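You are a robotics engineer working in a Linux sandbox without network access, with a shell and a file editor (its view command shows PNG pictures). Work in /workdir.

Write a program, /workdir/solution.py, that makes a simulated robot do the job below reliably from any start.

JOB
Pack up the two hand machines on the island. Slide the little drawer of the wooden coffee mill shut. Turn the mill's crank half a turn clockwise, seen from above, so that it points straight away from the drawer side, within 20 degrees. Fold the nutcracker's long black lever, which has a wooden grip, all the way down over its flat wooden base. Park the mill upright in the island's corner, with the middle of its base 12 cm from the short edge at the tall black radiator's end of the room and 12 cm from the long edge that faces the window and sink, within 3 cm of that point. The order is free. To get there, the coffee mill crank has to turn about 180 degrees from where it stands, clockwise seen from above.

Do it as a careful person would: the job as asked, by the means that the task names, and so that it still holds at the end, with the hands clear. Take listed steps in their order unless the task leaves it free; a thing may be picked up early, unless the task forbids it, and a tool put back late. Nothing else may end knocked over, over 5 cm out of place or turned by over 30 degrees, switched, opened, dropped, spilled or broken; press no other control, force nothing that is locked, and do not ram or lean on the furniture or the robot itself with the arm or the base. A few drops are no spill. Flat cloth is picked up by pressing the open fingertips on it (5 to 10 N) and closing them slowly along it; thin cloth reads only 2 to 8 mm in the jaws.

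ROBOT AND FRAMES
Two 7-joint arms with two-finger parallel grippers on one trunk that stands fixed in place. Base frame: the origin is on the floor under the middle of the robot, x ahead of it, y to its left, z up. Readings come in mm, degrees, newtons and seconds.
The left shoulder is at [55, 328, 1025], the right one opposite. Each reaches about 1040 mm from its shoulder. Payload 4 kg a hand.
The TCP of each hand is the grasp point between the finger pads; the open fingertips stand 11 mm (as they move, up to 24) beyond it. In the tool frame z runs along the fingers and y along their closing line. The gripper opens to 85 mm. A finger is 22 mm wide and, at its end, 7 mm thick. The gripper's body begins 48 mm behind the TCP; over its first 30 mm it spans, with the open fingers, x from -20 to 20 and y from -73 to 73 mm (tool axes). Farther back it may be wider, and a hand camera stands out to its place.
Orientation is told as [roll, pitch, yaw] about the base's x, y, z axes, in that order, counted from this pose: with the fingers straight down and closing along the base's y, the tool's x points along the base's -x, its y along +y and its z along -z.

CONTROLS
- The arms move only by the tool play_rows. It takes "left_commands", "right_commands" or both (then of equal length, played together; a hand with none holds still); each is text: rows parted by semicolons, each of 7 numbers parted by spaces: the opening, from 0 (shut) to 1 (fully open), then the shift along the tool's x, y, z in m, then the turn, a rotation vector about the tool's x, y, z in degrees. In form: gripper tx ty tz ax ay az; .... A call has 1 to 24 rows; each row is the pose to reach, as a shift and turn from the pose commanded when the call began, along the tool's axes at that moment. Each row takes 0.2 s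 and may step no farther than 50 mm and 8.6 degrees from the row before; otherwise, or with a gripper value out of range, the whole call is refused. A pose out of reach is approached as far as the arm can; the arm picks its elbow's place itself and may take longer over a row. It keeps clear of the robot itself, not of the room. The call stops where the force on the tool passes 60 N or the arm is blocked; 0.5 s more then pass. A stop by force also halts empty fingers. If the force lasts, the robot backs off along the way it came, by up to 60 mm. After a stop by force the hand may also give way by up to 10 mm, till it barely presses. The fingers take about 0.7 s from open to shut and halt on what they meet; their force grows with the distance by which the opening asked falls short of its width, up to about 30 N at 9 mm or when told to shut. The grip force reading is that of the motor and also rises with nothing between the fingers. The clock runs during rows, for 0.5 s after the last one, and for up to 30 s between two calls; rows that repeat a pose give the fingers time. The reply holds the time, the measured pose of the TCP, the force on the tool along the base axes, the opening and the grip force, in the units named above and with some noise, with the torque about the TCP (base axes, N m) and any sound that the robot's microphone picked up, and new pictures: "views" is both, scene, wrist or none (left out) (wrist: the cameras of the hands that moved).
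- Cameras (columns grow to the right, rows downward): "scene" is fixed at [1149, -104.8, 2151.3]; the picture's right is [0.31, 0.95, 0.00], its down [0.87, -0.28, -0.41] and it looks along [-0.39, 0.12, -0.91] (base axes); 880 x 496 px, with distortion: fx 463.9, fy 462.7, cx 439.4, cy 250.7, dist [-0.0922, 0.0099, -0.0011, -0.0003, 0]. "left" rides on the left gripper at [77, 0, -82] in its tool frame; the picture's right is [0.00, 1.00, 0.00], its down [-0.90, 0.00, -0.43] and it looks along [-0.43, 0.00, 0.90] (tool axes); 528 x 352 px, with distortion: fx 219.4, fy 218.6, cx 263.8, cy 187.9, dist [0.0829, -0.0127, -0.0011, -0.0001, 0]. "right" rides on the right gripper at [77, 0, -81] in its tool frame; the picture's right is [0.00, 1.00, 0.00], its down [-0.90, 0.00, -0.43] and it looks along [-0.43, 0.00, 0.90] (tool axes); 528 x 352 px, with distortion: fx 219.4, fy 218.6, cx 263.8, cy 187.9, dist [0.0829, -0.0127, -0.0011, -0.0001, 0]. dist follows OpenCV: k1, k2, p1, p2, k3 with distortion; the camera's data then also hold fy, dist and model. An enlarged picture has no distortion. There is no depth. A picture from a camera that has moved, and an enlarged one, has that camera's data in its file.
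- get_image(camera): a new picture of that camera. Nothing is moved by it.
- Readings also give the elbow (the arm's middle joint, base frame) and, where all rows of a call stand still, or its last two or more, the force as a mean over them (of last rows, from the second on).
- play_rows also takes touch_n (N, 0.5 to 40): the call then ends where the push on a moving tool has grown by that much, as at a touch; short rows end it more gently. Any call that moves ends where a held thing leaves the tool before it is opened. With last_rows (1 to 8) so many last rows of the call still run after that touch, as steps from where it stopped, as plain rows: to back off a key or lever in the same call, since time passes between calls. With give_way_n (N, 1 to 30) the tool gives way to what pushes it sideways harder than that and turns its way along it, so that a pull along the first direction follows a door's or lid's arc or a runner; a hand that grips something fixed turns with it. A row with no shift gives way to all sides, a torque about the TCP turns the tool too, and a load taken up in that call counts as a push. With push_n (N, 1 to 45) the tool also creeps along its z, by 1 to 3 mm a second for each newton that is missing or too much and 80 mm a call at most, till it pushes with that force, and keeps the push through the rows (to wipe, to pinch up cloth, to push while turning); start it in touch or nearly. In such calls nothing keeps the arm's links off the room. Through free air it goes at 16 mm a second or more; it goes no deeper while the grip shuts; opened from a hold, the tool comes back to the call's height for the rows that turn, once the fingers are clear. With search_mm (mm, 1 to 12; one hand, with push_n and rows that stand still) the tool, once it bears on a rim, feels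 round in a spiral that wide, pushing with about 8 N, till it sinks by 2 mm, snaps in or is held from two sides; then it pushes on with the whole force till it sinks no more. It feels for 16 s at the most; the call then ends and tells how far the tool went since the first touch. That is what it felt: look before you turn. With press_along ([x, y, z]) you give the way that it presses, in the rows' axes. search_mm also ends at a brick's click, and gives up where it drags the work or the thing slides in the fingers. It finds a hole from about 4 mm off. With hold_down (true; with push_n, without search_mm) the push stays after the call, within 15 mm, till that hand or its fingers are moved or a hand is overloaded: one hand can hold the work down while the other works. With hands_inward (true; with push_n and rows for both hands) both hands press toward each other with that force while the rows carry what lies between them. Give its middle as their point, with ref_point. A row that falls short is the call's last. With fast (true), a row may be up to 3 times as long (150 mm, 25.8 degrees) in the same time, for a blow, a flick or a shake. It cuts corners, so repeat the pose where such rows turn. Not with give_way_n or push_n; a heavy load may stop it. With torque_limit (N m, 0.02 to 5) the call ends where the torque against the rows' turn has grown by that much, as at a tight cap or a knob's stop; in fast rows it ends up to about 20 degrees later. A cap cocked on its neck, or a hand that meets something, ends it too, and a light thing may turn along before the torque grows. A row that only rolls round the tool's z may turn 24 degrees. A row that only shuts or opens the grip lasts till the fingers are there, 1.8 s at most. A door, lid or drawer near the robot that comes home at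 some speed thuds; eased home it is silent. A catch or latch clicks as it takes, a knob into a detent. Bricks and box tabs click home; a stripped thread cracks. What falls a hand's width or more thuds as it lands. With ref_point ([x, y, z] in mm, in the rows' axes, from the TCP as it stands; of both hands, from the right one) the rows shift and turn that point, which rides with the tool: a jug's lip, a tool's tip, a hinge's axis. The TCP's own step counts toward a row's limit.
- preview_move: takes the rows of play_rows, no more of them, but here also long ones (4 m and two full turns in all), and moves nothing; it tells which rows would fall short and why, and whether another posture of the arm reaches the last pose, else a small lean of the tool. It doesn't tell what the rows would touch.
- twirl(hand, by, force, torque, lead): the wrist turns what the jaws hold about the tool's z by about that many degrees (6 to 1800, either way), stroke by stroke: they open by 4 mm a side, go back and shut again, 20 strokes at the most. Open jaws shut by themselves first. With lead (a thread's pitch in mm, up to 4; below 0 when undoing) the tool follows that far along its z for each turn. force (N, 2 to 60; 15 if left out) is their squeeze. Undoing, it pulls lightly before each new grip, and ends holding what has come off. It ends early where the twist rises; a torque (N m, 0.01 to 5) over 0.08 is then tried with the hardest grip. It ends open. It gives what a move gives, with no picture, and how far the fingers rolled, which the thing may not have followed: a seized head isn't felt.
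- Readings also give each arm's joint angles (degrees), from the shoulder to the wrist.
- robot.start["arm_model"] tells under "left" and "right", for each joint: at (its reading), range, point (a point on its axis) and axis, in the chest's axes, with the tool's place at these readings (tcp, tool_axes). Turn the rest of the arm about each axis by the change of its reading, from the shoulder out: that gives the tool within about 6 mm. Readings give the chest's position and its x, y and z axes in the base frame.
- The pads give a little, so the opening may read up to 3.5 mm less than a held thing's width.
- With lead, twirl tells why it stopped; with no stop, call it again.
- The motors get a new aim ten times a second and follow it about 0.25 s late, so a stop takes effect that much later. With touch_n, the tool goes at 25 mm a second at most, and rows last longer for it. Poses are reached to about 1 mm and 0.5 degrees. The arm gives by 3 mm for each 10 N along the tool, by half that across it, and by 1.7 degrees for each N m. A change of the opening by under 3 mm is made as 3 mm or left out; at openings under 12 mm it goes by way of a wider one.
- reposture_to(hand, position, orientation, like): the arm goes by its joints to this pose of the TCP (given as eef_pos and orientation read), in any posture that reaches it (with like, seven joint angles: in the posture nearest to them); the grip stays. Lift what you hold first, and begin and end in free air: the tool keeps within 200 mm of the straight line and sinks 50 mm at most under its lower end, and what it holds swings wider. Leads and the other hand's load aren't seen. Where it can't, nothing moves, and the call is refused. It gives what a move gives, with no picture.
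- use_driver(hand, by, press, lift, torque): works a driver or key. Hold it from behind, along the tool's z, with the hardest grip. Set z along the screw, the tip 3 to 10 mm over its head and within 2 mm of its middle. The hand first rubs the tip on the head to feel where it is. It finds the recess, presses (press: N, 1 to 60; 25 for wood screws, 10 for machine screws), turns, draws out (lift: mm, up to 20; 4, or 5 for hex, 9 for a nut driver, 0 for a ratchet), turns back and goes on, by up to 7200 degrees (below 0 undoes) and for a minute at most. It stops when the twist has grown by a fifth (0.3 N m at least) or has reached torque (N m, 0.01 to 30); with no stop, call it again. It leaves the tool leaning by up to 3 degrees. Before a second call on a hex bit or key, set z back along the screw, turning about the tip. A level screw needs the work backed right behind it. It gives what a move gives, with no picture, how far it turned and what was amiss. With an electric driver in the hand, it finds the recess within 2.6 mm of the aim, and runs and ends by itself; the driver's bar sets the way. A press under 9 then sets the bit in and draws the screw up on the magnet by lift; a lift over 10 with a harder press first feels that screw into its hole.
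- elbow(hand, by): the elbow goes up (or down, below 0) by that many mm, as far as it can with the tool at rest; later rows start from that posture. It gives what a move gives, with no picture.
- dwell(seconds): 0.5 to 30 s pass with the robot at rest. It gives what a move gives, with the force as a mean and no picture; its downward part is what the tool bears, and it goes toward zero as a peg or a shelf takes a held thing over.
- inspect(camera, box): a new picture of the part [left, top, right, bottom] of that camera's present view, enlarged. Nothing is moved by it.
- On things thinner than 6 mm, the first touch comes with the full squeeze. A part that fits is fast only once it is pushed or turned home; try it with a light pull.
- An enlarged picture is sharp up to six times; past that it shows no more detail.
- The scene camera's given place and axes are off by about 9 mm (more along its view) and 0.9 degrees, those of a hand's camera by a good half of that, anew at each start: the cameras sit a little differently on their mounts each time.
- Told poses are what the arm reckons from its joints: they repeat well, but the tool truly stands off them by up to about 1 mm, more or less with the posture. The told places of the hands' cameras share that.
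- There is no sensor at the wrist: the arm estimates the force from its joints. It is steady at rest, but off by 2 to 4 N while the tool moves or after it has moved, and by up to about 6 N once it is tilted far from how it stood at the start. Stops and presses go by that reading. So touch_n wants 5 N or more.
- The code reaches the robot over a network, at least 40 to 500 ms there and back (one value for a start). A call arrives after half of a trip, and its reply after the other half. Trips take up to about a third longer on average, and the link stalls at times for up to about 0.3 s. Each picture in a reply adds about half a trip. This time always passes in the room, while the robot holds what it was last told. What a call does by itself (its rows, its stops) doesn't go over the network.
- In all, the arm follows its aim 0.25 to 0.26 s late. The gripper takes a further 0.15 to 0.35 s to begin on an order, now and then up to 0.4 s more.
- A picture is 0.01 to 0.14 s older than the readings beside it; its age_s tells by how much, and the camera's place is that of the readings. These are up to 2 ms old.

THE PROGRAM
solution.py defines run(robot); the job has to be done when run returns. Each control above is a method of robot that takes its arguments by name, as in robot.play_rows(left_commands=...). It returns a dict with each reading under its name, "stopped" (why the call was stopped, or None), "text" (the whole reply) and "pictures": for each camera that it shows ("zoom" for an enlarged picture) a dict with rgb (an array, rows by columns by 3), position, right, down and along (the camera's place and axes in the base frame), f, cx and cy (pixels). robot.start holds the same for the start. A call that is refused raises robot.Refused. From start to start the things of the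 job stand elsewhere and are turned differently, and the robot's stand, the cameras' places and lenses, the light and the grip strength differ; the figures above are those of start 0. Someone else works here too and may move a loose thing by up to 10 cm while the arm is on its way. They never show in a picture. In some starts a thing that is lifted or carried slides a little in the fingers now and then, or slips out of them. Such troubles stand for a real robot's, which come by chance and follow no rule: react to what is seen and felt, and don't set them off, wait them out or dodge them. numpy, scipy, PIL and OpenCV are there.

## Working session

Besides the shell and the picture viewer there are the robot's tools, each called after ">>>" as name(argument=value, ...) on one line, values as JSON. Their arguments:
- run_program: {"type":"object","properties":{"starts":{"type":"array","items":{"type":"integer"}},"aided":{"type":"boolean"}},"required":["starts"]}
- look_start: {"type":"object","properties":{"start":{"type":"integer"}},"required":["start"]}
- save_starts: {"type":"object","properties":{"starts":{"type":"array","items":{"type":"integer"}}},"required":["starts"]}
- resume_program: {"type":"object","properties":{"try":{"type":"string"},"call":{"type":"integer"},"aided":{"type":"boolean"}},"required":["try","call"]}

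Start 0 reads:
time_s: 0.0
left_eef_pos: [373.9, 335.3, 1129.3]
left_orientation: [0.0, -0.1, -0.1]
left_wrist_force: [0.0, 0.0, 0.0]
left_torque: [0.0, 0.0, 0.0]
left_finger_gap: 85.1
left_finger_force: 0.0
left_joint angles: [-108.2, -19.1, -78.9, 89.9, -18.8, 93.7, -151.2]
left_elbow: [94.9, 189.9, 1420.2]
right_eef_pos: [373.9, -335.2, 1129.5]
right_orientation: [0.0, 0.0, 0.0]
right_wrist_force: [0.0, 0.0, 0.0]
right_torque: [0.0, 0.0, 0.0]
right_finger_gap: 85.1
right_finger_force: 0.0
right_joint angles: [104.6, -28.0, 69.9, 92.8, 26.4, 96.7, 146.3]
right_elbow: [117.9, -514.0, 1399.0]
chest position: [-0.0, 0.0, 1024.8]
chest axes: [[1.0, 0.0, 0.0], [0.0, 1.0, 0.0], [0.0, 0.0, 1.0]]
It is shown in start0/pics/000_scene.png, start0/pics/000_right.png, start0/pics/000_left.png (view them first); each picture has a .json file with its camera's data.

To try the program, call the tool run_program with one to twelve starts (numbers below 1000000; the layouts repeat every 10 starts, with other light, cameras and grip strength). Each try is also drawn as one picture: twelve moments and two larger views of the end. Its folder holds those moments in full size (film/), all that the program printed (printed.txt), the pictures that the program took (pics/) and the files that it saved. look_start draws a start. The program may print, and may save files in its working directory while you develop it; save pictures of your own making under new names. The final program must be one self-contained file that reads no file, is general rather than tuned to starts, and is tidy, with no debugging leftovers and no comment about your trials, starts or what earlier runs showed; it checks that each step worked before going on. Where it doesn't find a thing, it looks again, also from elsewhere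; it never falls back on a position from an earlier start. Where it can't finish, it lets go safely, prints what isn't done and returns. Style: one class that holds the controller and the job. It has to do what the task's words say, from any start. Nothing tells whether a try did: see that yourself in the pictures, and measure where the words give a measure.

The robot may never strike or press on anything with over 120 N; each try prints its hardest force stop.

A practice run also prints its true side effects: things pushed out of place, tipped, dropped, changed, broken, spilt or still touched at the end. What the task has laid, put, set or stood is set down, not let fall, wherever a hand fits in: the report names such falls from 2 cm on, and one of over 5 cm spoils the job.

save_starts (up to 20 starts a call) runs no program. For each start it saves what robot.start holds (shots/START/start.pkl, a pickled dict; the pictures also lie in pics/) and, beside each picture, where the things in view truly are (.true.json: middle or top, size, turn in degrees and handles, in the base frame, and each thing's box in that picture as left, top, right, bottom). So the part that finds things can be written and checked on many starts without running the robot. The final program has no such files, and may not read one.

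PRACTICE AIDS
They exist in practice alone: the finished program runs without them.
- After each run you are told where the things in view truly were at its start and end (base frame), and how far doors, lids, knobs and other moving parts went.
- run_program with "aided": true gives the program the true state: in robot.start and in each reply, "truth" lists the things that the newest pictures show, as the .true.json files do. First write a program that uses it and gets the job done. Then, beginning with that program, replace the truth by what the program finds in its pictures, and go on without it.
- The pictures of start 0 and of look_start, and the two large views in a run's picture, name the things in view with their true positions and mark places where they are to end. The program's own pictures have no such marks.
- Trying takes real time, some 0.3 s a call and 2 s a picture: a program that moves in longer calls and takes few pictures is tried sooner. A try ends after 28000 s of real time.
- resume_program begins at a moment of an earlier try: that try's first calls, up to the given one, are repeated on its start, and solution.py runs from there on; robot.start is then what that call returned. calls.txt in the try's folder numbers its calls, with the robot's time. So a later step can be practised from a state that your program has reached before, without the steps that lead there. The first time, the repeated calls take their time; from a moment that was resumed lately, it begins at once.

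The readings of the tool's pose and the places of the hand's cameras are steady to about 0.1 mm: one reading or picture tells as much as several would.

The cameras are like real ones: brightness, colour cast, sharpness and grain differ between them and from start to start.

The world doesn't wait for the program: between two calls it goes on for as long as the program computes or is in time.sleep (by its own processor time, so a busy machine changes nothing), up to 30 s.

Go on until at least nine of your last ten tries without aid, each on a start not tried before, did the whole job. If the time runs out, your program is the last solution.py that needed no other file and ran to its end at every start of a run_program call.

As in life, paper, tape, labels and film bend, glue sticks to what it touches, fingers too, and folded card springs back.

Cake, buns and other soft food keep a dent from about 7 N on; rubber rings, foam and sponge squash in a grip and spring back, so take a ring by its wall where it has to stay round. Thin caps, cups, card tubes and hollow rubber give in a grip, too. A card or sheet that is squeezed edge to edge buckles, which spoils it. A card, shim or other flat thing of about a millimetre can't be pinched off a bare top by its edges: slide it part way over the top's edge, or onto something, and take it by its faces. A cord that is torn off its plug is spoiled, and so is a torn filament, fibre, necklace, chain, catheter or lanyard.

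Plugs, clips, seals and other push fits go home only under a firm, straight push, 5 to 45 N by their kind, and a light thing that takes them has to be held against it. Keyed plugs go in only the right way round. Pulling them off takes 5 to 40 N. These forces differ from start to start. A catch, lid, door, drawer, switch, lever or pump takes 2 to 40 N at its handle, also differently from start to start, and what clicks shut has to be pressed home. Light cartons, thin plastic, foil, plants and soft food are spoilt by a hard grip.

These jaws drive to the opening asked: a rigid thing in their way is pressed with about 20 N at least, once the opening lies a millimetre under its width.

```bash
cd /workdir; ls -laR . | head -60; cat start0/pics/*.json; nproc; python3 -V; pip list 2>/dev/null | head -50
```

```text
.:
total 16
drwxr-xr-x  4 agent agent 4096 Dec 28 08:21 .
drwxr-xr-x 22 root  root  4096 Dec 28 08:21 ..
drwxr-xr-x  2 agent agent 4096 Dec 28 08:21 pics
drwxr-xr-x  3 agent agent 4096 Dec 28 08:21 start0

./pics:
total 8
drwxr-xr-x 2 agent agent 4096 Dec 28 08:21 .
drwxr-xr-x 4 agent agent 4096 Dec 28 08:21 ..

./start0:
total 12
drwxr-xr-x 3 agent agent 4096 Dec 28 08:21 .
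drwxr-xr-x 4 agent agent 4096 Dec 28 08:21 ..
drwxr-xr-x 2 agent agent 4096 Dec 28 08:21 pics

./start0/pics:
total 1100
drwxr-xr-x 2 agent agent   4096 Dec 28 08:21 .
drwxr-xr-x 3 agent agent   4096 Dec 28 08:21 ..
-rw-r--r-- 1 agent agent    275 Jan  1  1970 000_left.json
-rw-r--r-- 1 agent agent 255581 Jan  1  1970 000_left.png
-rw-r--r-- 1 agent agent    276 Jan  1  1970 000_right.json
-rw-r--r-- 1 agent agent 263620 Jan  1  1970 000_right.png
-rw-r--r-- 1 agent agent    275 Jan  1  1970 000_scene.json
-rw-r--r-- 1 agent agent 579754 Jan  1  1970 000_scene.png
{"position": [296.4, 335.8, 1211.3], "right": [0.0015, 1.0, -0.0007], "down": [0.9021, -0.0009, 0.4316], "along": [0.4316, -0.0013, -0.9021], "f": 219.4, "cx": 263.8, "cy": 187.9, "fy": 218.6, "dist": [0.0829, -0.0127, -0.0011, -0.0001, 0], "model": "radial", "age_s": 0.018}{"position": [297.0, -335.7, 1210.3], "right": [-0.0001, 1.0, -0.0005], "down": [0.9023, 0.0002, 0.4312], "along": [0.4312, -0.0004, -0.9023], "f": 219.4, "cx": 263.8, "cy": 187.9, "fy": 218.6, "dist": [0.0829, -0.0127, -0.0011, -0.0001, 0], "model": "radial", "age_s": 0.044}{"position": [1149.0, -104.8, 2151.3], "right": [0.3059, 0.9521, 0.0], "down": [0.8692, -0.2793, -0.408], "along": [-0.3885, 0.1248, -0.913], "f": 463.9, "cx": 439.4, "cy": 250.7, "fy": 462.7, "dist": [-0.0922, 0.0099, -0.0011, -0.0003, 0], "model": "radial", "age_s": 0.114}2
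Python 3.13.15
```

View /workdir/start0/pics/000_scene.png

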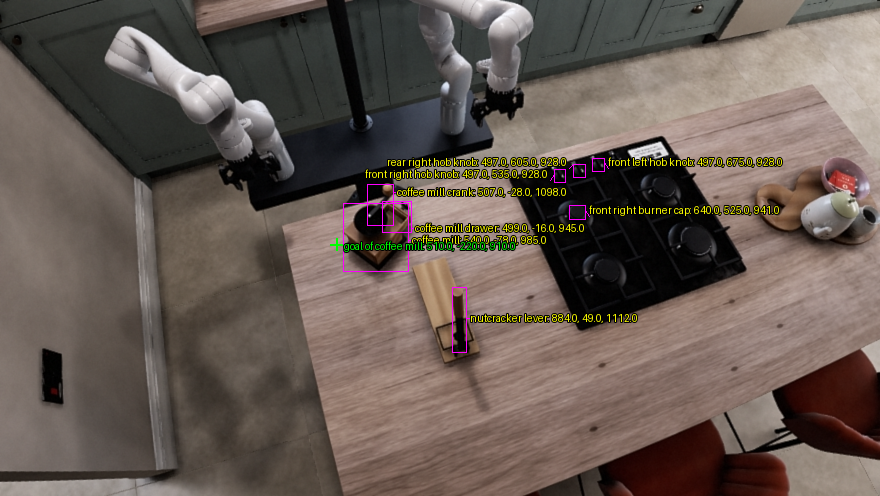

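View /workdir/start0/pics/000_right.png

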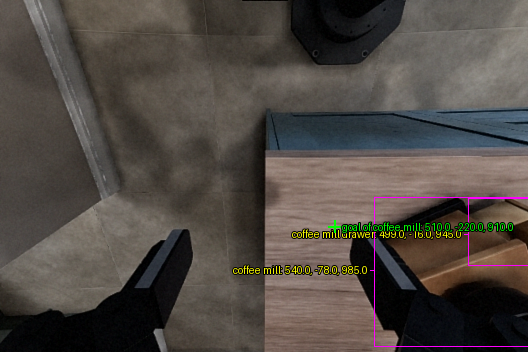

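View /workdir/start0/pics/000_left.png

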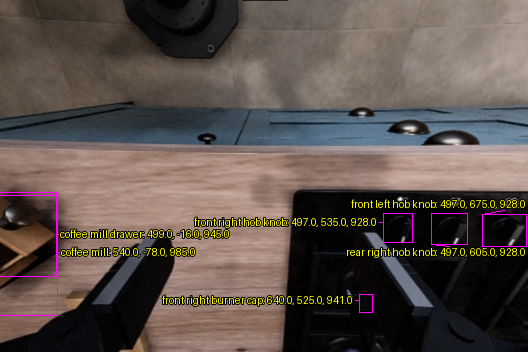

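>>> save_starts(starts=[0,1,2,3,4,5,6,7,8,9,10,11,12,13,14,15,16,17,18,19])

```text
shots/0: start.pkl, pics/000_scene.true.json, pics/000_right.true.json, pics/000_left.true.json
shots/1: start.pkl, pics/000_scene.true.json, pics/000_right.true.json, pics/000_left.true.json
shots/2: start.pkl, pics/000_scene.true.json, pics/000_right.true.json, pics/000_left.true.json
shots/3: start.pkl, pics/000_scene.true.json, pics/000_right.true.json, pics/000_left.true.json
shots/4: start.pkl, pics/000_scene.true.json, pics/000_right.true.json, pics/000_left.true.json
shots/5: start.pkl, pics/000_scene.true.json, pics/000_right.true.json, pics/000_left.true.json
shots/6: start.pkl, pics/000_scene.true.json, pics/000_right.true.json, pics/000_left.true.json
shots/7: start.pkl, pics/000_scene.true.json, pics/000_right.true.json, pics/000_left.true.json
shots/8: start.pkl, pics/000_scene.true.json, pics/000_right.true.json, pics/000_left.true.json
shots/9: start.pkl, pics/000_scene.true.json, pics/000_right.true.json, pics/000_left.true.json
shots/10: start.pkl, pics/000_scene.true.json, pics/000_right.true.json, pics/000_left.true.json
shots/11: start.pkl, pics/000_scene.true.json, pics/000_right.true.json, pics/000_left.true.json
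shots/12: start.pkl, pics/000_scene.true.json, pics/000_right.true.json, pics/000_left.true.json
shots/13: start.pkl, pics/000_scene.true.json, pics/000_right.true.json, pics/000_left.true.json
shots/14: start.pkl, pics/000_scene.true.json, pics/000_right.true.json, pics/000_left.true.json
shots/15: start.pkl, pics/000_scene.true.json, pics/000_right.true.json, pics/000_left.true.json
shots/16: start.pkl, pics/000_scene.true.json, pics/000_right.true.json, pics/000_left.true.json
shots/17: start.pkl, pics/000_scene.true.json, pics/000_right.true.json, pics/000_left.true.json
shots/18: start.pkl, pics/000_scene.true.json, pics/000_right.true.json, pics/000_left.true.json
shots/19: start.pkl, pics/000_scene.true.json, pics/000_right.true.json, pics/000_left.true.json
```

>>> look_start(start=1)

```text
time_s: 0.0
left_eef_pos: [373.6, 335.7, 1129.6]
left_orientation: [-0.1, 0.0, 0.1]
left_wrist_force: [0.0, 0.0, 0.0]
left_torque: [0.0, 0.0, 0.0]
left_finger_gap: 85.3
left_finger_force: 0.1
left_joint angles: [-64.4, 34.4, -109.6, 89.8, 32.8, 101.0, 138.0]
left_elbow: [148.0, 546.1, 1375.0]
right_eef_pos: [373.8, -334.8, 1129.4]
right_orientation: [0.0, 0.0, 0.1]
right_wrist_force: [0.0, 0.0, 0.0]
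right_torque: [0.0, 0.0, 0.0]
right_finger_gap: 85.3
right_finger_force: 0.2
right_joint angles: [-109.2, -21.1, -77.1, 89.9, -20.6, 94.7, -148.8]
right_elbow: [101.9, -177.9, 1414.8]
chest position: [0.1, 0.1, 1024.8]
chest axes: [[1.0, 0.0, 0.0], [0.0, 1.0, 0.0], [0.0, 0.0, 1.0]]
pictures: runs/002_start1/pics/000_scene.png, runs/002_start1/pics/000_right.png, runs/002_start1/pics/000_left.png
```

```bash
cd /workdir; ls shots/0/pics; for i in 0 1; do cat shots/$i/pics/000_scene.true.json; echo; done; python3 -c "
import pickle
d=pickle.load(open('shots/0/start.pkl','rb'))
for k,v in d.items():
    if k=='pictures':
        for c,p in v.items(): print(c,{a:(b.shape if hasattr(b,'shape') and b.ndim>1 else b) for a,b in p.items()})
    else: print(k,repr(v))
"; python3 -c "import numpy,scipy,cv2,PIL;print(numpy.__version__,scipy.__version__,cv2.__version__,PIL.__version__)"; python3 -c "import matplotlib"; free -g
```

```text
000_left.json
000_left.png
000_left.true.json
000_right.json
000_right.png
000_right.true.json
000_scene.json
000_scene.png
000_scene.true.json
{"time_s": 0.0, "things": [{"name": "coffee mill drawer", "centre": [499.0, -16.0, 945.0], "handles": [[465.0, 34.0, 950.0]], "moves": "slides", "axis": [-0.55, 0.83, 0.0], "now": 50.0, "shut_open": [0.0, 70.0], "box": [382, 201, 411, 232]}, {"name": "coffee mill crank", "centre": [507.0, -28.0, 1098.0], "handles": [[497.0, -13.0, 1110.0]], "moves": "turns", "axis": [0.0, 0.0, -1.0], "pivot": [540.0, -78.0, 1080.0], "now": 90.0, "shut_open": [0.0, 360.0], "box": [367, 184, 393, 225]}, {"name": "nutcracker lever", "centre": [884.0, 49.0, 1112.0], "handles": [[866.0, 49.0, 1184.0]], "moves": "turns", "axis": [0.0, 1.0, 0.0], "pivot": [924.0, 49.0, 968.0], "now": 74.9, "shut_open": [75.0, 0.0], "box": [452, 287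, 466, 352]}, {"name": "coffee mill", "centre": [540.0, -78.0, 985.0], "size": [130.0, 130.0, 151.0], "yaw": -146.0, "tilt": 0, "foot_top_z": [910.0, 1061.0], "box": [343, 203, 408, 271]}, {"name": "island far end", "top": [850.0, 20.0, 910.0], "size": [800.0, 600.0], "yaw": -180.0}, {"name": "front right hob knob", "centre": [497.0, 535.0, 928.0], "handles": [[497.0, 535.0, 936.0]], "moves": "turns", "axis": [0.0, 0.0, 1.0], "pivot": [497.0, 535.0, 917.0], "now": 0.0, "shut_open": [0.0, 150.0], "box": [554, 169, 565, 182]}, {"name": "rear right hob knob", "centre": [497.0, 605.0, 928.0], "handles": [[497.0, 605.0, 936.0]], "moves": "turns", "axis": [0.0, 0.0, 1.0], "pivot": [497.0, 605.0, 917.0], "now": 0.0, "shut_open": [0.0, 150.0], "box": [573, 164, 585, 177]}, {"name": "front right burner cap", "centre": [640.0, 525.0, 941.0], "size": [48.0, 48.0, 6.0], "yaw": 180.0, "tilt": 0, "foot_top_z": [938.0, 944.0], "box": [569, 205, 585, 219]}, {"name": "front left hob knob", "centre": [497.0, 675.0, 928.0], "handles": [[497.0, 675.0, 936.0]], "moves": "turns", "axis": [0.0, 0.0, 1.0], "pivot": [497.0, 675.0, 917.0], "now": 0.0, "shut_open": [0.0, 150.0], "box": [592, 158, 604, 171]}]}
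{"time_s": 0.0, "things": [{"name": "coffee mill drawer", "centre": [643.0, -282.0, 945.0], "handles": [[648.0, -342.0, 950.0]], "moves": "slides", "axis": [0.09, -1.0, 0.0], "now": 50.0, "shut_open": [0.0, 70.0], "box": [303, 230, 336, 265]}, {"name": "coffee mill crank", "centre": [641.0, -268.0, 1098.0], "handles": [[643.0, -286.0, 1110.0]], "moves": "turns", "axis": [0.0, 0.0, -1.0], "pivot": [636.0, -208.0, 1080.0], "now": 90.0, "shut_open": [0.0, 360.0], "box": [305, 216, 349, 231]}, {"name": "nutcracker lever", "centre": [808.0, 140.0, 1112.0], "handles": [[790.0, 140.0, 1184.0]], "moves": "turns", "axis": [0.0, 1.0, 0.0], "pivot": [848.0, 140.0, 968.0], "now": 74.9, "shut_open": [75.0, 0.0], "box": [485, 219, 501, 288]}, {"name": "coffee mill", "centre": [636.0, -208.0, 985.0], "size": [130.0, 130.0, 151.0], "yaw": 5.0, "tilt": 0, "foot_top_z": [910.0, 1061.0], "box": [323, 206, 382, 270]}, {"name": "island far end", "top": [900.0, 20.0, 910.0], "size": [800.0, 600.0], "yaw": -180.0}, {"name": "front right hob knob", "centre": [547.0, 535.0, 928.0], "handles": [[547.0, 535.0, 936.0]], "moves": "turns", "axis": [0.0, 0.0, 1.0], "pivot": [547.0, 535.0, 917.0], "now": 0.0, "shut_open": [0.0, 150.0], "box": [586, 164, 598, 177]}, {"name": "rear right hob knob", "centre": [547.0, 605.0, 928.0], "handles": [[547.0, 605.0, 936.0]], "moves": "turns", "axis": [0.0, 0.0, 1.0], "pivot": [547.0, 605.0, 917.0], "now": 0.0, "shut_open": [0.0, 150.0], "box": [607, 160, 619, 174]}, {"name": "front right burner cap", "centre": [690.0, 525.0, 941.0], "size": [48.0, 48.0, 6.0], "yaw": 180.0, "tilt": 0, "foot_top_z": [938.0, 944.0], "box": [597, 203, 614, 219]}, {"name": "front left hob knob", "centre": [547.0, 675.0, 928.0], "handles": [[547.0, 675.0, 936.0]], "moves": "turns", "axis":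 [0.0, 0.0, 1.0], "pivot": [547.0, 675.0, 917.0], "now": 0.0, "shut_open": [0.0, 150.0], "box": [627, 156, 640, 170]}]}
stopped None
text 'time_s: 0.0\nleft_eef_pos: [373.9, 335.3, 1129.3]\nleft_orientation: [0.0, -0.1, -0.1]\nleft_wrist_force: [0.0, 0.0, 0.0]\nleft_torque: [0.0, 0.0, 0.0]\nleft_finger_gap: 85.1\nleft_finger_force: 0.0\nleft_joint angles: [-108.2, -19.1, -78.9, 89.9, -18.8, 93.7, -151.2]\nleft_elbow: [94.9, 189.9, 1420.2]\nright_eef_pos: [373.9, -335.2, 1129.5]\nright_orientation: [0.0, 0.0, 0.0]\nright_wrist_force: [0.0, 0.0, 0.0]\nright_torque: [0.0, 0.0, 0.0]\nright_finger_gap: 85.1\nright_finger_force: 0.0\nright_joint angles: [104.6, -28.0, 69.9, 92.8, 26.4, 96.7, 146.3]\nright_elbow: [117.9, -514.0, 1399.0]\nchest position: [-0.0, 0.0, 1024.8]\nchest axes: [[1.0, 0.0, 0.0], [0.0, 1.0, 0.0], [0.0, 0.0, 1.0]]'
time_s 0.0
left_eef_pos [373.9, 335.3, 1129.3]
left_orientation [0.0, -0.1, -0.1]
left_wrist_force [0.0, 0.0, 0.0]
left_torque [0.0, 0.0, 0.0]
left_finger_gap 85.1
left_finger_force 0.0
left_joint angles [-108.2, -19.1, -78.9, 89.9, -18.8, 93.7, -151.2]
left_elbow [94.9, 189.9, 1420.2]
right_eef_pos [373.9, -335.2, 1129.5]
right_orientation [0.0, 0.0, 0.0]
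right_wrist_force [0.0, 0.0, 0.0]
right_torque [0.0, 0.0, 0.0]
right_finger_gap 85.1
right_finger_force 0.0
right_joint angles [104.6, -28.0, 69.9, 92.8, 26.4, 96.7, 146.3]
right_elbow [117.9, -514.0, 1399.0]
chest position [-0.0, 0.0, 1024.8]
chest axes [[1.0, 0.0, 0.0], [0.0, 1.0, 0.0], [0.0, 0.0, 1.0]]
scene {'position': array([1149. , -104.8, 2151.3]), 'right': array([0.3059, 0.9521, 0.    ]), 'down': array([ 0.8692, -0.2793, -0.408 ]), 'along': array([-0.3885,  0.1248, -0.913 ]), 'f': 463.9, 'cx': 439.4, 'cy': 250.7, 'fy': 462.7, 'dist': array([-0.0922,  0.0099, -0.0011, -0.0003,  0.    ]), 'model': 'radial', 'age_s': 0.114, 'rgb': (496, 880, 3)}
right {'position': array([ 297. , -335.7, 1210.3]), 'right': array([-1.e-04,  1.e+00, -5.e-04]), 'down': array([9.023e-01, 2.000e-04, 4.312e-01]), 'along': array([ 4.312e-01, -4.000e-04, -9.023e-01]), 'f': 219.4, 'cx': 263.8, 'cy': 187.9, 'fy': 218.6, 'dist': array([ 0.0829, -0.0127, -0.0011, -0.0001,  0.    ]), 'model': 'radial', 'age_s': 0.044, 'rgb': (352, 528, 3)}
left {'position': array([ 296.4,  335.8, 1211.3]), 'right': array([ 1.5e-03,  1.0e+00, -7.0e-04]), 'down': array([ 9.021e-01, -9.000e-04,  4.316e-01]), 'along': array([ 0.4316, -0.0013, -0.9021]), 'f': 219.4, 'cx': 263.8, 'cy': 187.9, 'fy': 218.6, 'dist': array([ 0.0829, -0.0127, -0.0011, -0.0001,  0.    ]), 'model': 'radial', 'age_s': 0.018, 'rgb': (352, 528, 3)}
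arm_model {'left': {'at': [-108.23, -19.15, -78.89, 89.85, -18.83, 93.69, -151.25], 'range': [[-175.0, 175.0], [-126.0, 126.0], [-175.0, 175.0], [2.0, 145.0], [-175.0, 175.0], [-117.0, 117.0], [-175.0, 175.0]], 'point': [[60.0, 330.0, -128.4], [54.9, 328.3, 0.0], [70.4, 260.8, 198.7], [95.0, 190.0, 395.4], [280.5, 284.6, 407.1], [373.3, 335.2, 414.0], [373.6, 335.1, 246.6]], 'axis': [[0.0, 0.0, -1.0], [-0.9498, -0.3129, 0.0], [0.1026, -0.3116, 0.9447], [-0.473, 0.8201, 0.3219], [0.8753, 0.4791, 0.0657], [-0.4801, 0.8772, -0.0002], [0.0012, 0.0004, -1.0]], 'slides': [False, False, False, False, False, False, False], 'tcp': [373.8, 335.2, 104.5], 'tool_axes': [[-1.0, 0.0011, -0.0012], [0.0011, 1.0, 0.0004], [0.0012, 0.0004, -1.0]]}, 'right': {'at': [104.58, -28.04, 69.89, 92.84, 26.39, 96.7, 146.27], 'range': [[-175.0, 175.0], [-126.0, 126.0], [-175.0, 175.0], [2.0, 145.0], [-175.0, 175.0], [-117.0, 117.0], [-175.0, 175.0]], 'point': [[60.0, -330.0, -128.4], [65.2, -328.6, 0.0], [96.3, -422.7, 185.7], [117.7, -513.9, 374.2], [286.3, -394.3, 401.5], [373.7, -335.7, 414.0], [373.7, -335.4, 246.5]], 'axis': [[0.0, 0.0, 1.0], [-0.9678, -0.2517, 0.0], [-0.1183, 0.4549, -0.8827], [-0.5414, 0.7156, 0.4414], [-0.8255, -0.552, -0.1177], [-0.5558, 0.8313, 0.0], [-0.0008, -0.0005, 1.0]], 'slides': [False, False, False, False, False, False, False], 'tcp': [373.8, -335.4, 104.5], 'tool_axes': [[-1.0, -0.0007, -0.0008], [-0.0007, 1.0, 0.0005], [0.0008, 0.0005, -1.0]]}}
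2.3.5 1.16.1 4.12.0 12.3.0
               total        used        free      shared  buff/cache   available
Mem:               3           0           3           0           0           3
Swap:              0           0           0Traceback (most recent call last):
  File "<string>", line 1, in <module>
    import matplotlib
ModuleNotFoundError: No module named 'matplotlib'
```

View /workdir/runs/002_start1/pics/000_scene.png

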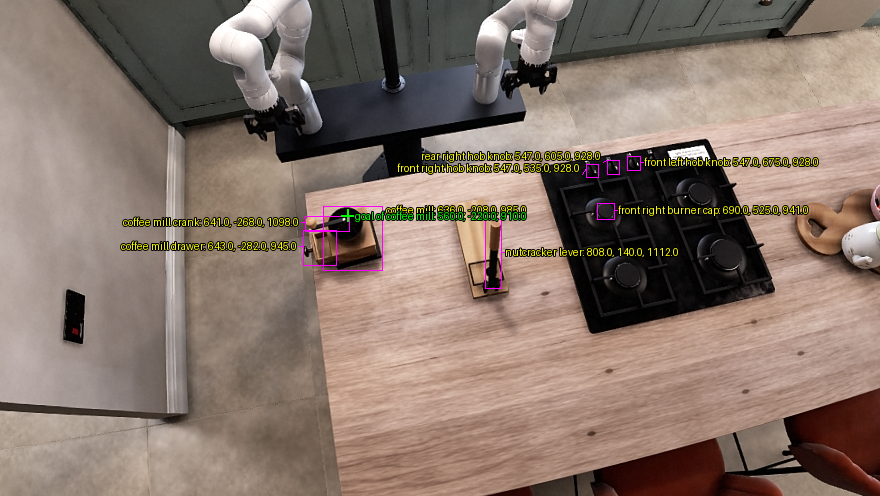

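```bash
cd /workdir; cat > lay.py <<'E'
import json,pickle,numpy as np,cv2
ims=[]
for i in range(20):
    t={x['name']:x for x in json.load(open(f'shots/{i}/pics/000_scene.true.json'))['things']}
    d=pickle.load(open(f'shots/{i}/start.pkl','rb'))
    m=t['coffee mill'];dr=t['coffee mill drawer'];c=t['coffee mill crank'];l=t['nutcracker lever'];isl=t['island far end']
    print(i,'mill',m['centre'],m['yaw'],'dr',dr['axis'],dr['now'],'crank',c['now'],c['handles'],'lever',l['pivot'],l['axis'],l['handles'],l['now'],'isl',isl['top'],isl['yaw'],[k for k in t if 'hob' not in k and 'mill' not in k and k not in('nutcracker lever','island far end')])
    p=d['pictures']['scene']
    print('    cam',p['position'],p['along'],p['f'],p['rgb'].shape,d['left_eef_pos'],d['right_eef_pos'],d['left_joint angles'],d['right_joint angles'])
    ims.append(p['rgb'])
for k in range(2):
    rows=[np.hstack([cv2.resize(im,None,fx=.75,fy=.75,interpolation=cv2.INTER_AREA) for im in ims[k*10+j*3:k*10+j*3+3]]) for j in range(3)]
    cv2.imwrite(f'pics/all{k}.png',np.vstack(rows)[...,::-1])
E
python3 lay.py
```

```text
0 mill [540.0, -78.0, 985.0] -146.0 dr [-0.55, 0.83, 0.0] 50.0 crank 90.0 [[497.0, -13.0, 1110.0]] lever [924.0, 49.0, 968.0] [0.0, 1.0, 0.0] [[866.0, 49.0, 1184.0]] 74.9 isl [850.0, 20.0, 910.0] -180.0 ['front right burner cap']
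    cam [1149.  -104.8 2151.3] [-0.3885  0.1248 -0.913 ] 463.9 (496, 880, 3) [373.9, 335.3, 1129.3] [373.9, -335.2, 1129.5] [-108.2, -19.1, -78.9, 89.9, -18.8, 93.7, -151.2] [104.6, -28.0, 69.9, 92.8, 26.4, 96.7, 146.3]
1 mill [636.0, -208.0, 985.0] 5.0 dr [0.09, -1.0, 0.0] 50.0 crank 90.0 [[643.0, -286.0, 1110.0]] lever [848.0, 140.0, 968.0] [0.0, 1.0, 0.0] [[790.0, 140.0, 1184.0]] 74.9 isl [900.0, 20.0, 910.0] -180.0 ['front right burner cap']
    cam [1157.5  -68.9 2161.1] [-0.3278  0.0687 -0.9423] 468.6 (496, 880, 3) [373.6, 335.7, 1129.6] [373.8, -334.8, 1129.4] [-64.4, 34.4, -109.6, 89.8, 32.8, 101.0, 138.0] [-109.2, -21.1, -77.1, 89.9, -20.6, 94.7, -148.8]
2 mill [719.0, -250.0, 985.0] -45.0 dr [-0.7, -0.71, 0.0] 50.0 crank 90.0 [[664.0, -305.0, 1110.0]] lever [924.0, 195.0, 968.0] [0.0, 1.0, 0.0] [[866.0, 195.0, 1184.0]] 74.9 isl [850.0, 20.0, 910.0] -180.0 ['front right burner cap']
    cam [ 864.2 -170.9 2204.8] [-0.1636  0.23   -0.9593] 616.2 (496, 880, 3) [373.2, 335.6, 1129.8] [374.0, -335.2, 1129.4] [-74.0, 18.4, -95.6, 89.8, 18.3, 92.1, 158.6] [-107.8, -18.2, -79.8, 89.8, -17.9, 93.2, -152.5]
3 mill [484.0, -711.0, 985.0] 10.0 dr [0.18, -0.98, 0.0] 50.0 crank 90.0 [[498.0, -788.0, 1110.0]] lever [703.0, -505.0, 968.0] [0.71, 0.71, 0.0] [[662.0, -464.0, 1184.0]] 74.9 isl [651.0, -622.0, 910.0] 135.0 []
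    cam [ 705.7 -816.1 2267.1] [-0.0783  0.2932 -0.9528] 583.1 (496, 880, 3) [373.1, 335.5, 1129.5] [172.1, -661.3, 1129.8] [-106.1, -11.0, -87.6, 89.8, -11.1, 90.7, -161.8] [-50.7, 4.5, 23.2, 86.7, -1.8, 89.1, -106.2]
4 mill [601.0, -91.0, 985.0] -29.0 dr [-0.49, -0.87, 0.0] 50.0 crank 90.0 [[563.0, -159.0, 1110.0]] lever [773.0, 90.0, 968.0] [0.0, 1.0, 0.0] [[715.0, 90.0, 1184.0]] 74.9 isl [850.0, -30.0, 910.0] -180.0 ['front right burner cap', 'bench nutcracker', 'right pan support']
    cam [ 823.7 -188.  2178.6] [-0.1787  0.2649 -0.9476] 622.7 (496, 880, 3) [373.9, 334.6, 1129.8] [373.3, -336.2, 1129.4] [-109.6, -22.0, -76.4, 89.8, -21.4, 95.2, -147.7] [-108.3, -18.8, -79.3, 89.8, -18.4, 93.6, -151.6]
5 mill [585.0, -241.0, 985.0] 135.0 dr [0.7, 0.71, 0.0] 50.0 crank 90.0 [[640.0, -186.0, 1110.0]] lever [779.0, 140.0, 968.0] [0.0, 1.0, 0.0] [[721.0, 140.0, 1184.0]] 74.9 isl [850.0, 20.0, 910.0] -180.0 ['front right burner cap', 'bench nutcracker']
    cam [ 894.9  -83.6 2208.3] [-0.2151  0.0998 -0.9715] 507.5 (496, 880, 3) [373.3, 335.2, 1129.1] [374.0, -335.1, 1129.6] [110.2, -34.6, 65.6, 92.8, 31.8, 101.2, 137.8] [-107.8, -18.1, -79.8, 89.8, -18.0, 93.3, -152.5]
6 mill [552.0, 19.0, 985.0] -62.0 dr [-0.89, -0.46, 0.0] 50.0 crank 90.0 [[483.0, -17.0, 1110.0]] lever [840.0, -38.0, 968.0] [1.0, 0.0, 0.0] [[840.0, 20.0, 1184.0]] 74.9 isl [720.0, 150.0, 910.0] 90.0 []
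    cam [ 357.   259.8 2144.5] [ 0.1298 -0.1669 -0.9774] 495.0 (496, 880, 3) [373.2, 335.2, 1128.6] [373.5, -335.3, 1129.3] [-62.6, 36.8, -111.6, 90.0, 34.7, 102.8, 134.9] [104.6, -28.0, 69.9, 92.9, 26.4, 96.7, 146.2]
7 mill [808.0, -75.0, 985.0] -145.0 dr [-0.58, 0.82, 0.0] 50.0 crank 90.0 [[763.0, -11.0, 1110.0]] lever [924.0, 106.0, 968.0] [0.0, 1.0, 0.0] [[866.0, 106.0, 1184.0]] 74.9 isl [850.0, 20.0, 910.0] -180.0 ['front right burner cap']
    cam [ 976.9 -145.8 2188.6] [-0.2662  0.1977 -0.9434] 608.8 (496, 880, 3) [374.0, 335.2, 1129.7] [373.9, -334.9, 1129.0] [-108.4, -19.7, -78.3, 89.8, -19.4, 93.9, -150.6] [80.3, -7.5, 73.9, 93.0, 6.9, 88.9, 173.3]
8 mill [555.0, -84.0, 985.0] 18.0 dr [0.3, -0.95, 0.0] 50.0 crank 90.0 [[579.0, -159.0, 1110.0]] lever [795.0, -322.0, 968.0] [0.71, -0.71, 0.0] [[836.0, -281.0, 1184.0]] 74.9 isl [898.0, -49.0, 910.0] 45.0 []
    cam [ 608.5  166.2 2183.2] [ 0.1113 -0.1689 -0.9793] 530.0 (496, 880, 3) [373.4, 335.2, 1129.2] [373.6, -335.1, 1129.3] [95.3, -17.8, 75.0, 92.9, 17.2, 91.7, 159.5] [80.3, -7.2, 73.9, 92.9, 7.0, 89.1, 173.4]
9 mill [504.0, 131.0, 985.0] -154.0 dr [-0.44, 0.9, 0.0] 50.0 crank 90.0 [[470.0, 201.0, 1110.0]] lever [840.0, 73.0, 968.0] [1.0, 0.0, 0.0] [[840.0, 131.0, 1184.0]] 74.9 isl [720.0, 250.0, 910.0] 90.0 []
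    cam [ 214.9  221.3 2083.2] [ 0.3425  0.0503 -0.9382] 489.2 (496, 880, 3) [373.6, 334.8, 1129.2] [373.9, -335.8, 1129.2] [-108.8, -20.3, -77.8, 89.9, -19.9, 94.3, -149.8] [104.2, -27.7, 70.2, 92.8, 26.1, 96.4, 146.7]
10 mill [540.0, -78.0, 985.0] -146.0 dr [-0.55, 0.83, 0.0] 50.0 crank 90.0 [[497.0, -13.0, 1110.0]] lever [924.0, 49.0, 968.0] [0.0, 1.0, 0.0] [[866.0, 49.0, 1184.0]] 74.9 isl [850.0, 20.0, 910.0] -180.0 ['front right burner cap']
    cam [ 292.9   41.9 2146.1] [ 0.2762 -0.037  -0.9604] 507.2 (496, 880, 3) [373.9, 335.5, 1129.9] [373.3, -335.3, 1129.3] [-108.5, -19.7, -78.2, 89.8, -19.4, 94.0, -150.5] [80.7, -7.4, 74.2, 92.9, 7.1, 89.1, 173.2]
11 mill [636.0, -208.0, 985.0] 5.0 dr [0.09, -1.0, 0.0] 50.0 crank 90.0 [[643.0, -286.0, 1110.0]] lever [848.0, 140.0, 968.0] [0.0, 1.0, 0.0] [[790.0, 140.0, 1184.0]] 74.9 isl [900.0, 20.0, 910.0] -180.0 ['front right burner cap']
    cam [ 822.3 -364.6 2159.4] [-0.0759  0.3309 -0.9406] 591.1 (496, 880, 3) [374.2, 335.4, 1129.7] [373.5, -335.5, 1129.4] [-108.4, -19.3, -78.8, 89.8, -19.0, 93.7, -151.1] [-107.8, -17.9, -80.0, 89.9, -17.8, 93.2, -152.7]
12 mill [719.0, -250.0, 985.0] -45.0 dr [-0.7, -0.71, 0.0] 50.0 crank 90.0 [[664.0, -305.0, 1110.0]] lever [924.0, 195.0, 968.0] [0.0, 1.0, 0.0] [[866.0, 195.0, 1184.0]] 74.9 isl [850.0, 20.0, 910.0] -180.0 ['front right burner cap']
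    cam [ 883.2 -241.1 2189.2] [-0.1695  0.2753 -0.9463] 610.2 (496, 880, 3) [374.0, 335.5, 1129.6] [373.2, -335.5, 1129.2] [-108.4, -19.4, -78.7, 89.8, -19.0, 93.8, -150.9] [-107.8, -18.2, -79.8, 89.9, -17.9, 93.2, -152.6]
13 mill [484.0, -711.0, 985.0] 10.0 dr [0.18, -0.98, 0.0] 50.0 crank 90.0 [[498.0, -788.0, 1110.0]] lever [703.0, -505.0, 968.0] [0.71, 0.71, 0.0] [[662.0, -464.0, 1184.0]] 74.9 isl [651.0, -622.0, 910.0] 135.0 ['bench nutcracker']
    cam [  123.1 -1224.9  1875. ] [ 0.4336  0.5796 -0.6899] 622.7 (496, 880, 3) [372.7, 335.5, 1129.2] [373.8, -335.5, 1129.5] [-69.0, 27.5, -103.8, 89.9, 26.9, 96.5, 146.7] [-70.5, 25.0, -101.5, 89.8, 24.6, 95.0, 150.1]
14 mill [601.0, -91.0, 985.0] -29.0 dr [-0.49, -0.87, 0.0] 50.0 crank 90.0 [[563.0, -159.0, 1110.0]] lever [773.0, 90.0, 968.0] [0.0, 1.0, 0.0] [[715.0, 90.0, 1184.0]] 74.9 isl [850.0, -30.0, 910.0] -180.0 ['front right burner cap', 'bench nutcracker', 'right pan support']
    cam [ 925.6 -111.4 2177.7] [-0.2323  0.1237 -0.9648] 516.3 (496, 880, 3) [373.6, 335.2, 1129.5] [374.0, -335.4, 1128.9] [110.2, -34.6, 65.6, 92.8, 31.8, 101.2, 137.8] [-107.8, -18.2, -79.9, 89.9, -17.9, 93.2, -152.5]
15 mill [585.0, -241.0, 985.0] 135.0 dr [0.7, 0.71, 0.0] 50.0 crank 90.0 [[640.0, -186.0, 1110.0]] lever [779.0, 140.0, 968.0] [0.0, 1.0, 0.0] [[721.0, 140.0, 1184.0]] 74.9 isl [850.0, 20.0, 910.0] -180.0 ['front right burner cap', 'bench nutcracker']
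    cam [1023.3  -91.9 2182.8] [-0.2903  0.0997 -0.9517] 484.1 (496, 880, 3) [373.7, 335.9, 1129.1] [373.2, -335.6, 1129.2] [106.0, -29.6, 68.9, 92.9, 27.8, 97.7, 144.1] [-107.8, -17.9, -80.0, 89.9, -17.7, 93.2, -152.7]
16 mill [552.0, 19.0, 985.0] -62.0 dr [-0.89, -0.46, 0.0] 50.0 crank 90.0 [[483.0, -17.0, 1110.0]] lever [840.0, -38.0, 968.0] [1.0, 0.0, 0.0] [[840.0, 20.0, 1184.0]] 74.9 isl [720.0, 150.0, 910.0] 90.0 []
    cam [ 555.7 -212.6 2133.8] [ 0.03    0.3278 -0.9443] 543.7 (496, 880, 3) [373.6, 335.5, 1129.4] [374.1, -334.9, 1129.3] [-109.0, -20.7, -77.5, 89.8, -20.2, 94.5, -149.3] [104.5, -28.0, 69.6, 93.0, 26.5, 96.5, 146.0]
17 mill [808.0, -75.0, 985.0] -145.0 dr [-0.58, 0.82, 0.0] 50.0 crank 90.0 [[763.0, -11.0, 1110.0]] lever [924.0, 106.0, 968.0] [0.0, 1.0, 0.0] [[866.0, 106.0, 1184.0]] 74.9 isl [850.0, 20.0, 910.0] -180.0 ['front right burner cap']
    cam [ 598.2  -53.  2209.1] [ 0.0746  0.0317 -0.9967] 421.0 (496, 880, 3) [373.8, 335.0, 1129.3] [373.4, -335.5, 1129.3] [-108.3, -19.1, -78.9, 89.9, -18.9, 93.7, -151.3] [104.6, -28.0, 69.9, 92.9, 26.4, 96.7, 146.2]
18 mill [555.0, -84.0, 985.0] 18.0 dr [0.3, -0.95, 0.0] 50.0 crank 90.0 [[579.0, -159.0, 1110.0]] lever [795.0, -322.0, 968.0] [0.71, -0.71, 0.0] [[836.0, -281.0, 1184.0]] 74.9 isl [898.0, -49.0, 910.0] 45.0 []
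    cam [ 430.3 -160.9 2146.3] [ 0.2642  0.103  -0.959 ] 483.7 (496, 880, 3) [374.1, 335.5, 1129.5] [373.7, -334.7, 1129.1] [107.1, -30.9, 68.1, 92.8, 28.8, 98.6, 142.5] [-109.3, -21.2, -77.0, 89.9, -20.8, 94.8, -148.5]
19 mill [504.0, 131.0, 985.0] -154.0 dr [-0.44, 0.9, 0.0] 50.0 crank 90.0 [[470.0, 201.0, 1110.0]] lever [840.0, 73.0, 968.0] [1.0, 0.0, 0.0] [[840.0, 131.0, 1184.0]] 74.9 isl [720.0, 250.0, 910.0] 90.0 []
    cam [ 250.1  243.  2095.8] [ 0.3115  0.0343 -0.9496] 491.5 (496, 880, 3) [373.6, 335.2, 1129.9] [373.3, -335.3, 1129.1] [-107.0, -16.2, -81.7, 89.7, -16.1, 92.5, -155.0] [-70.3, 25.2, -101.7, 89.9, 24.8, 95.1, 149.8]
```

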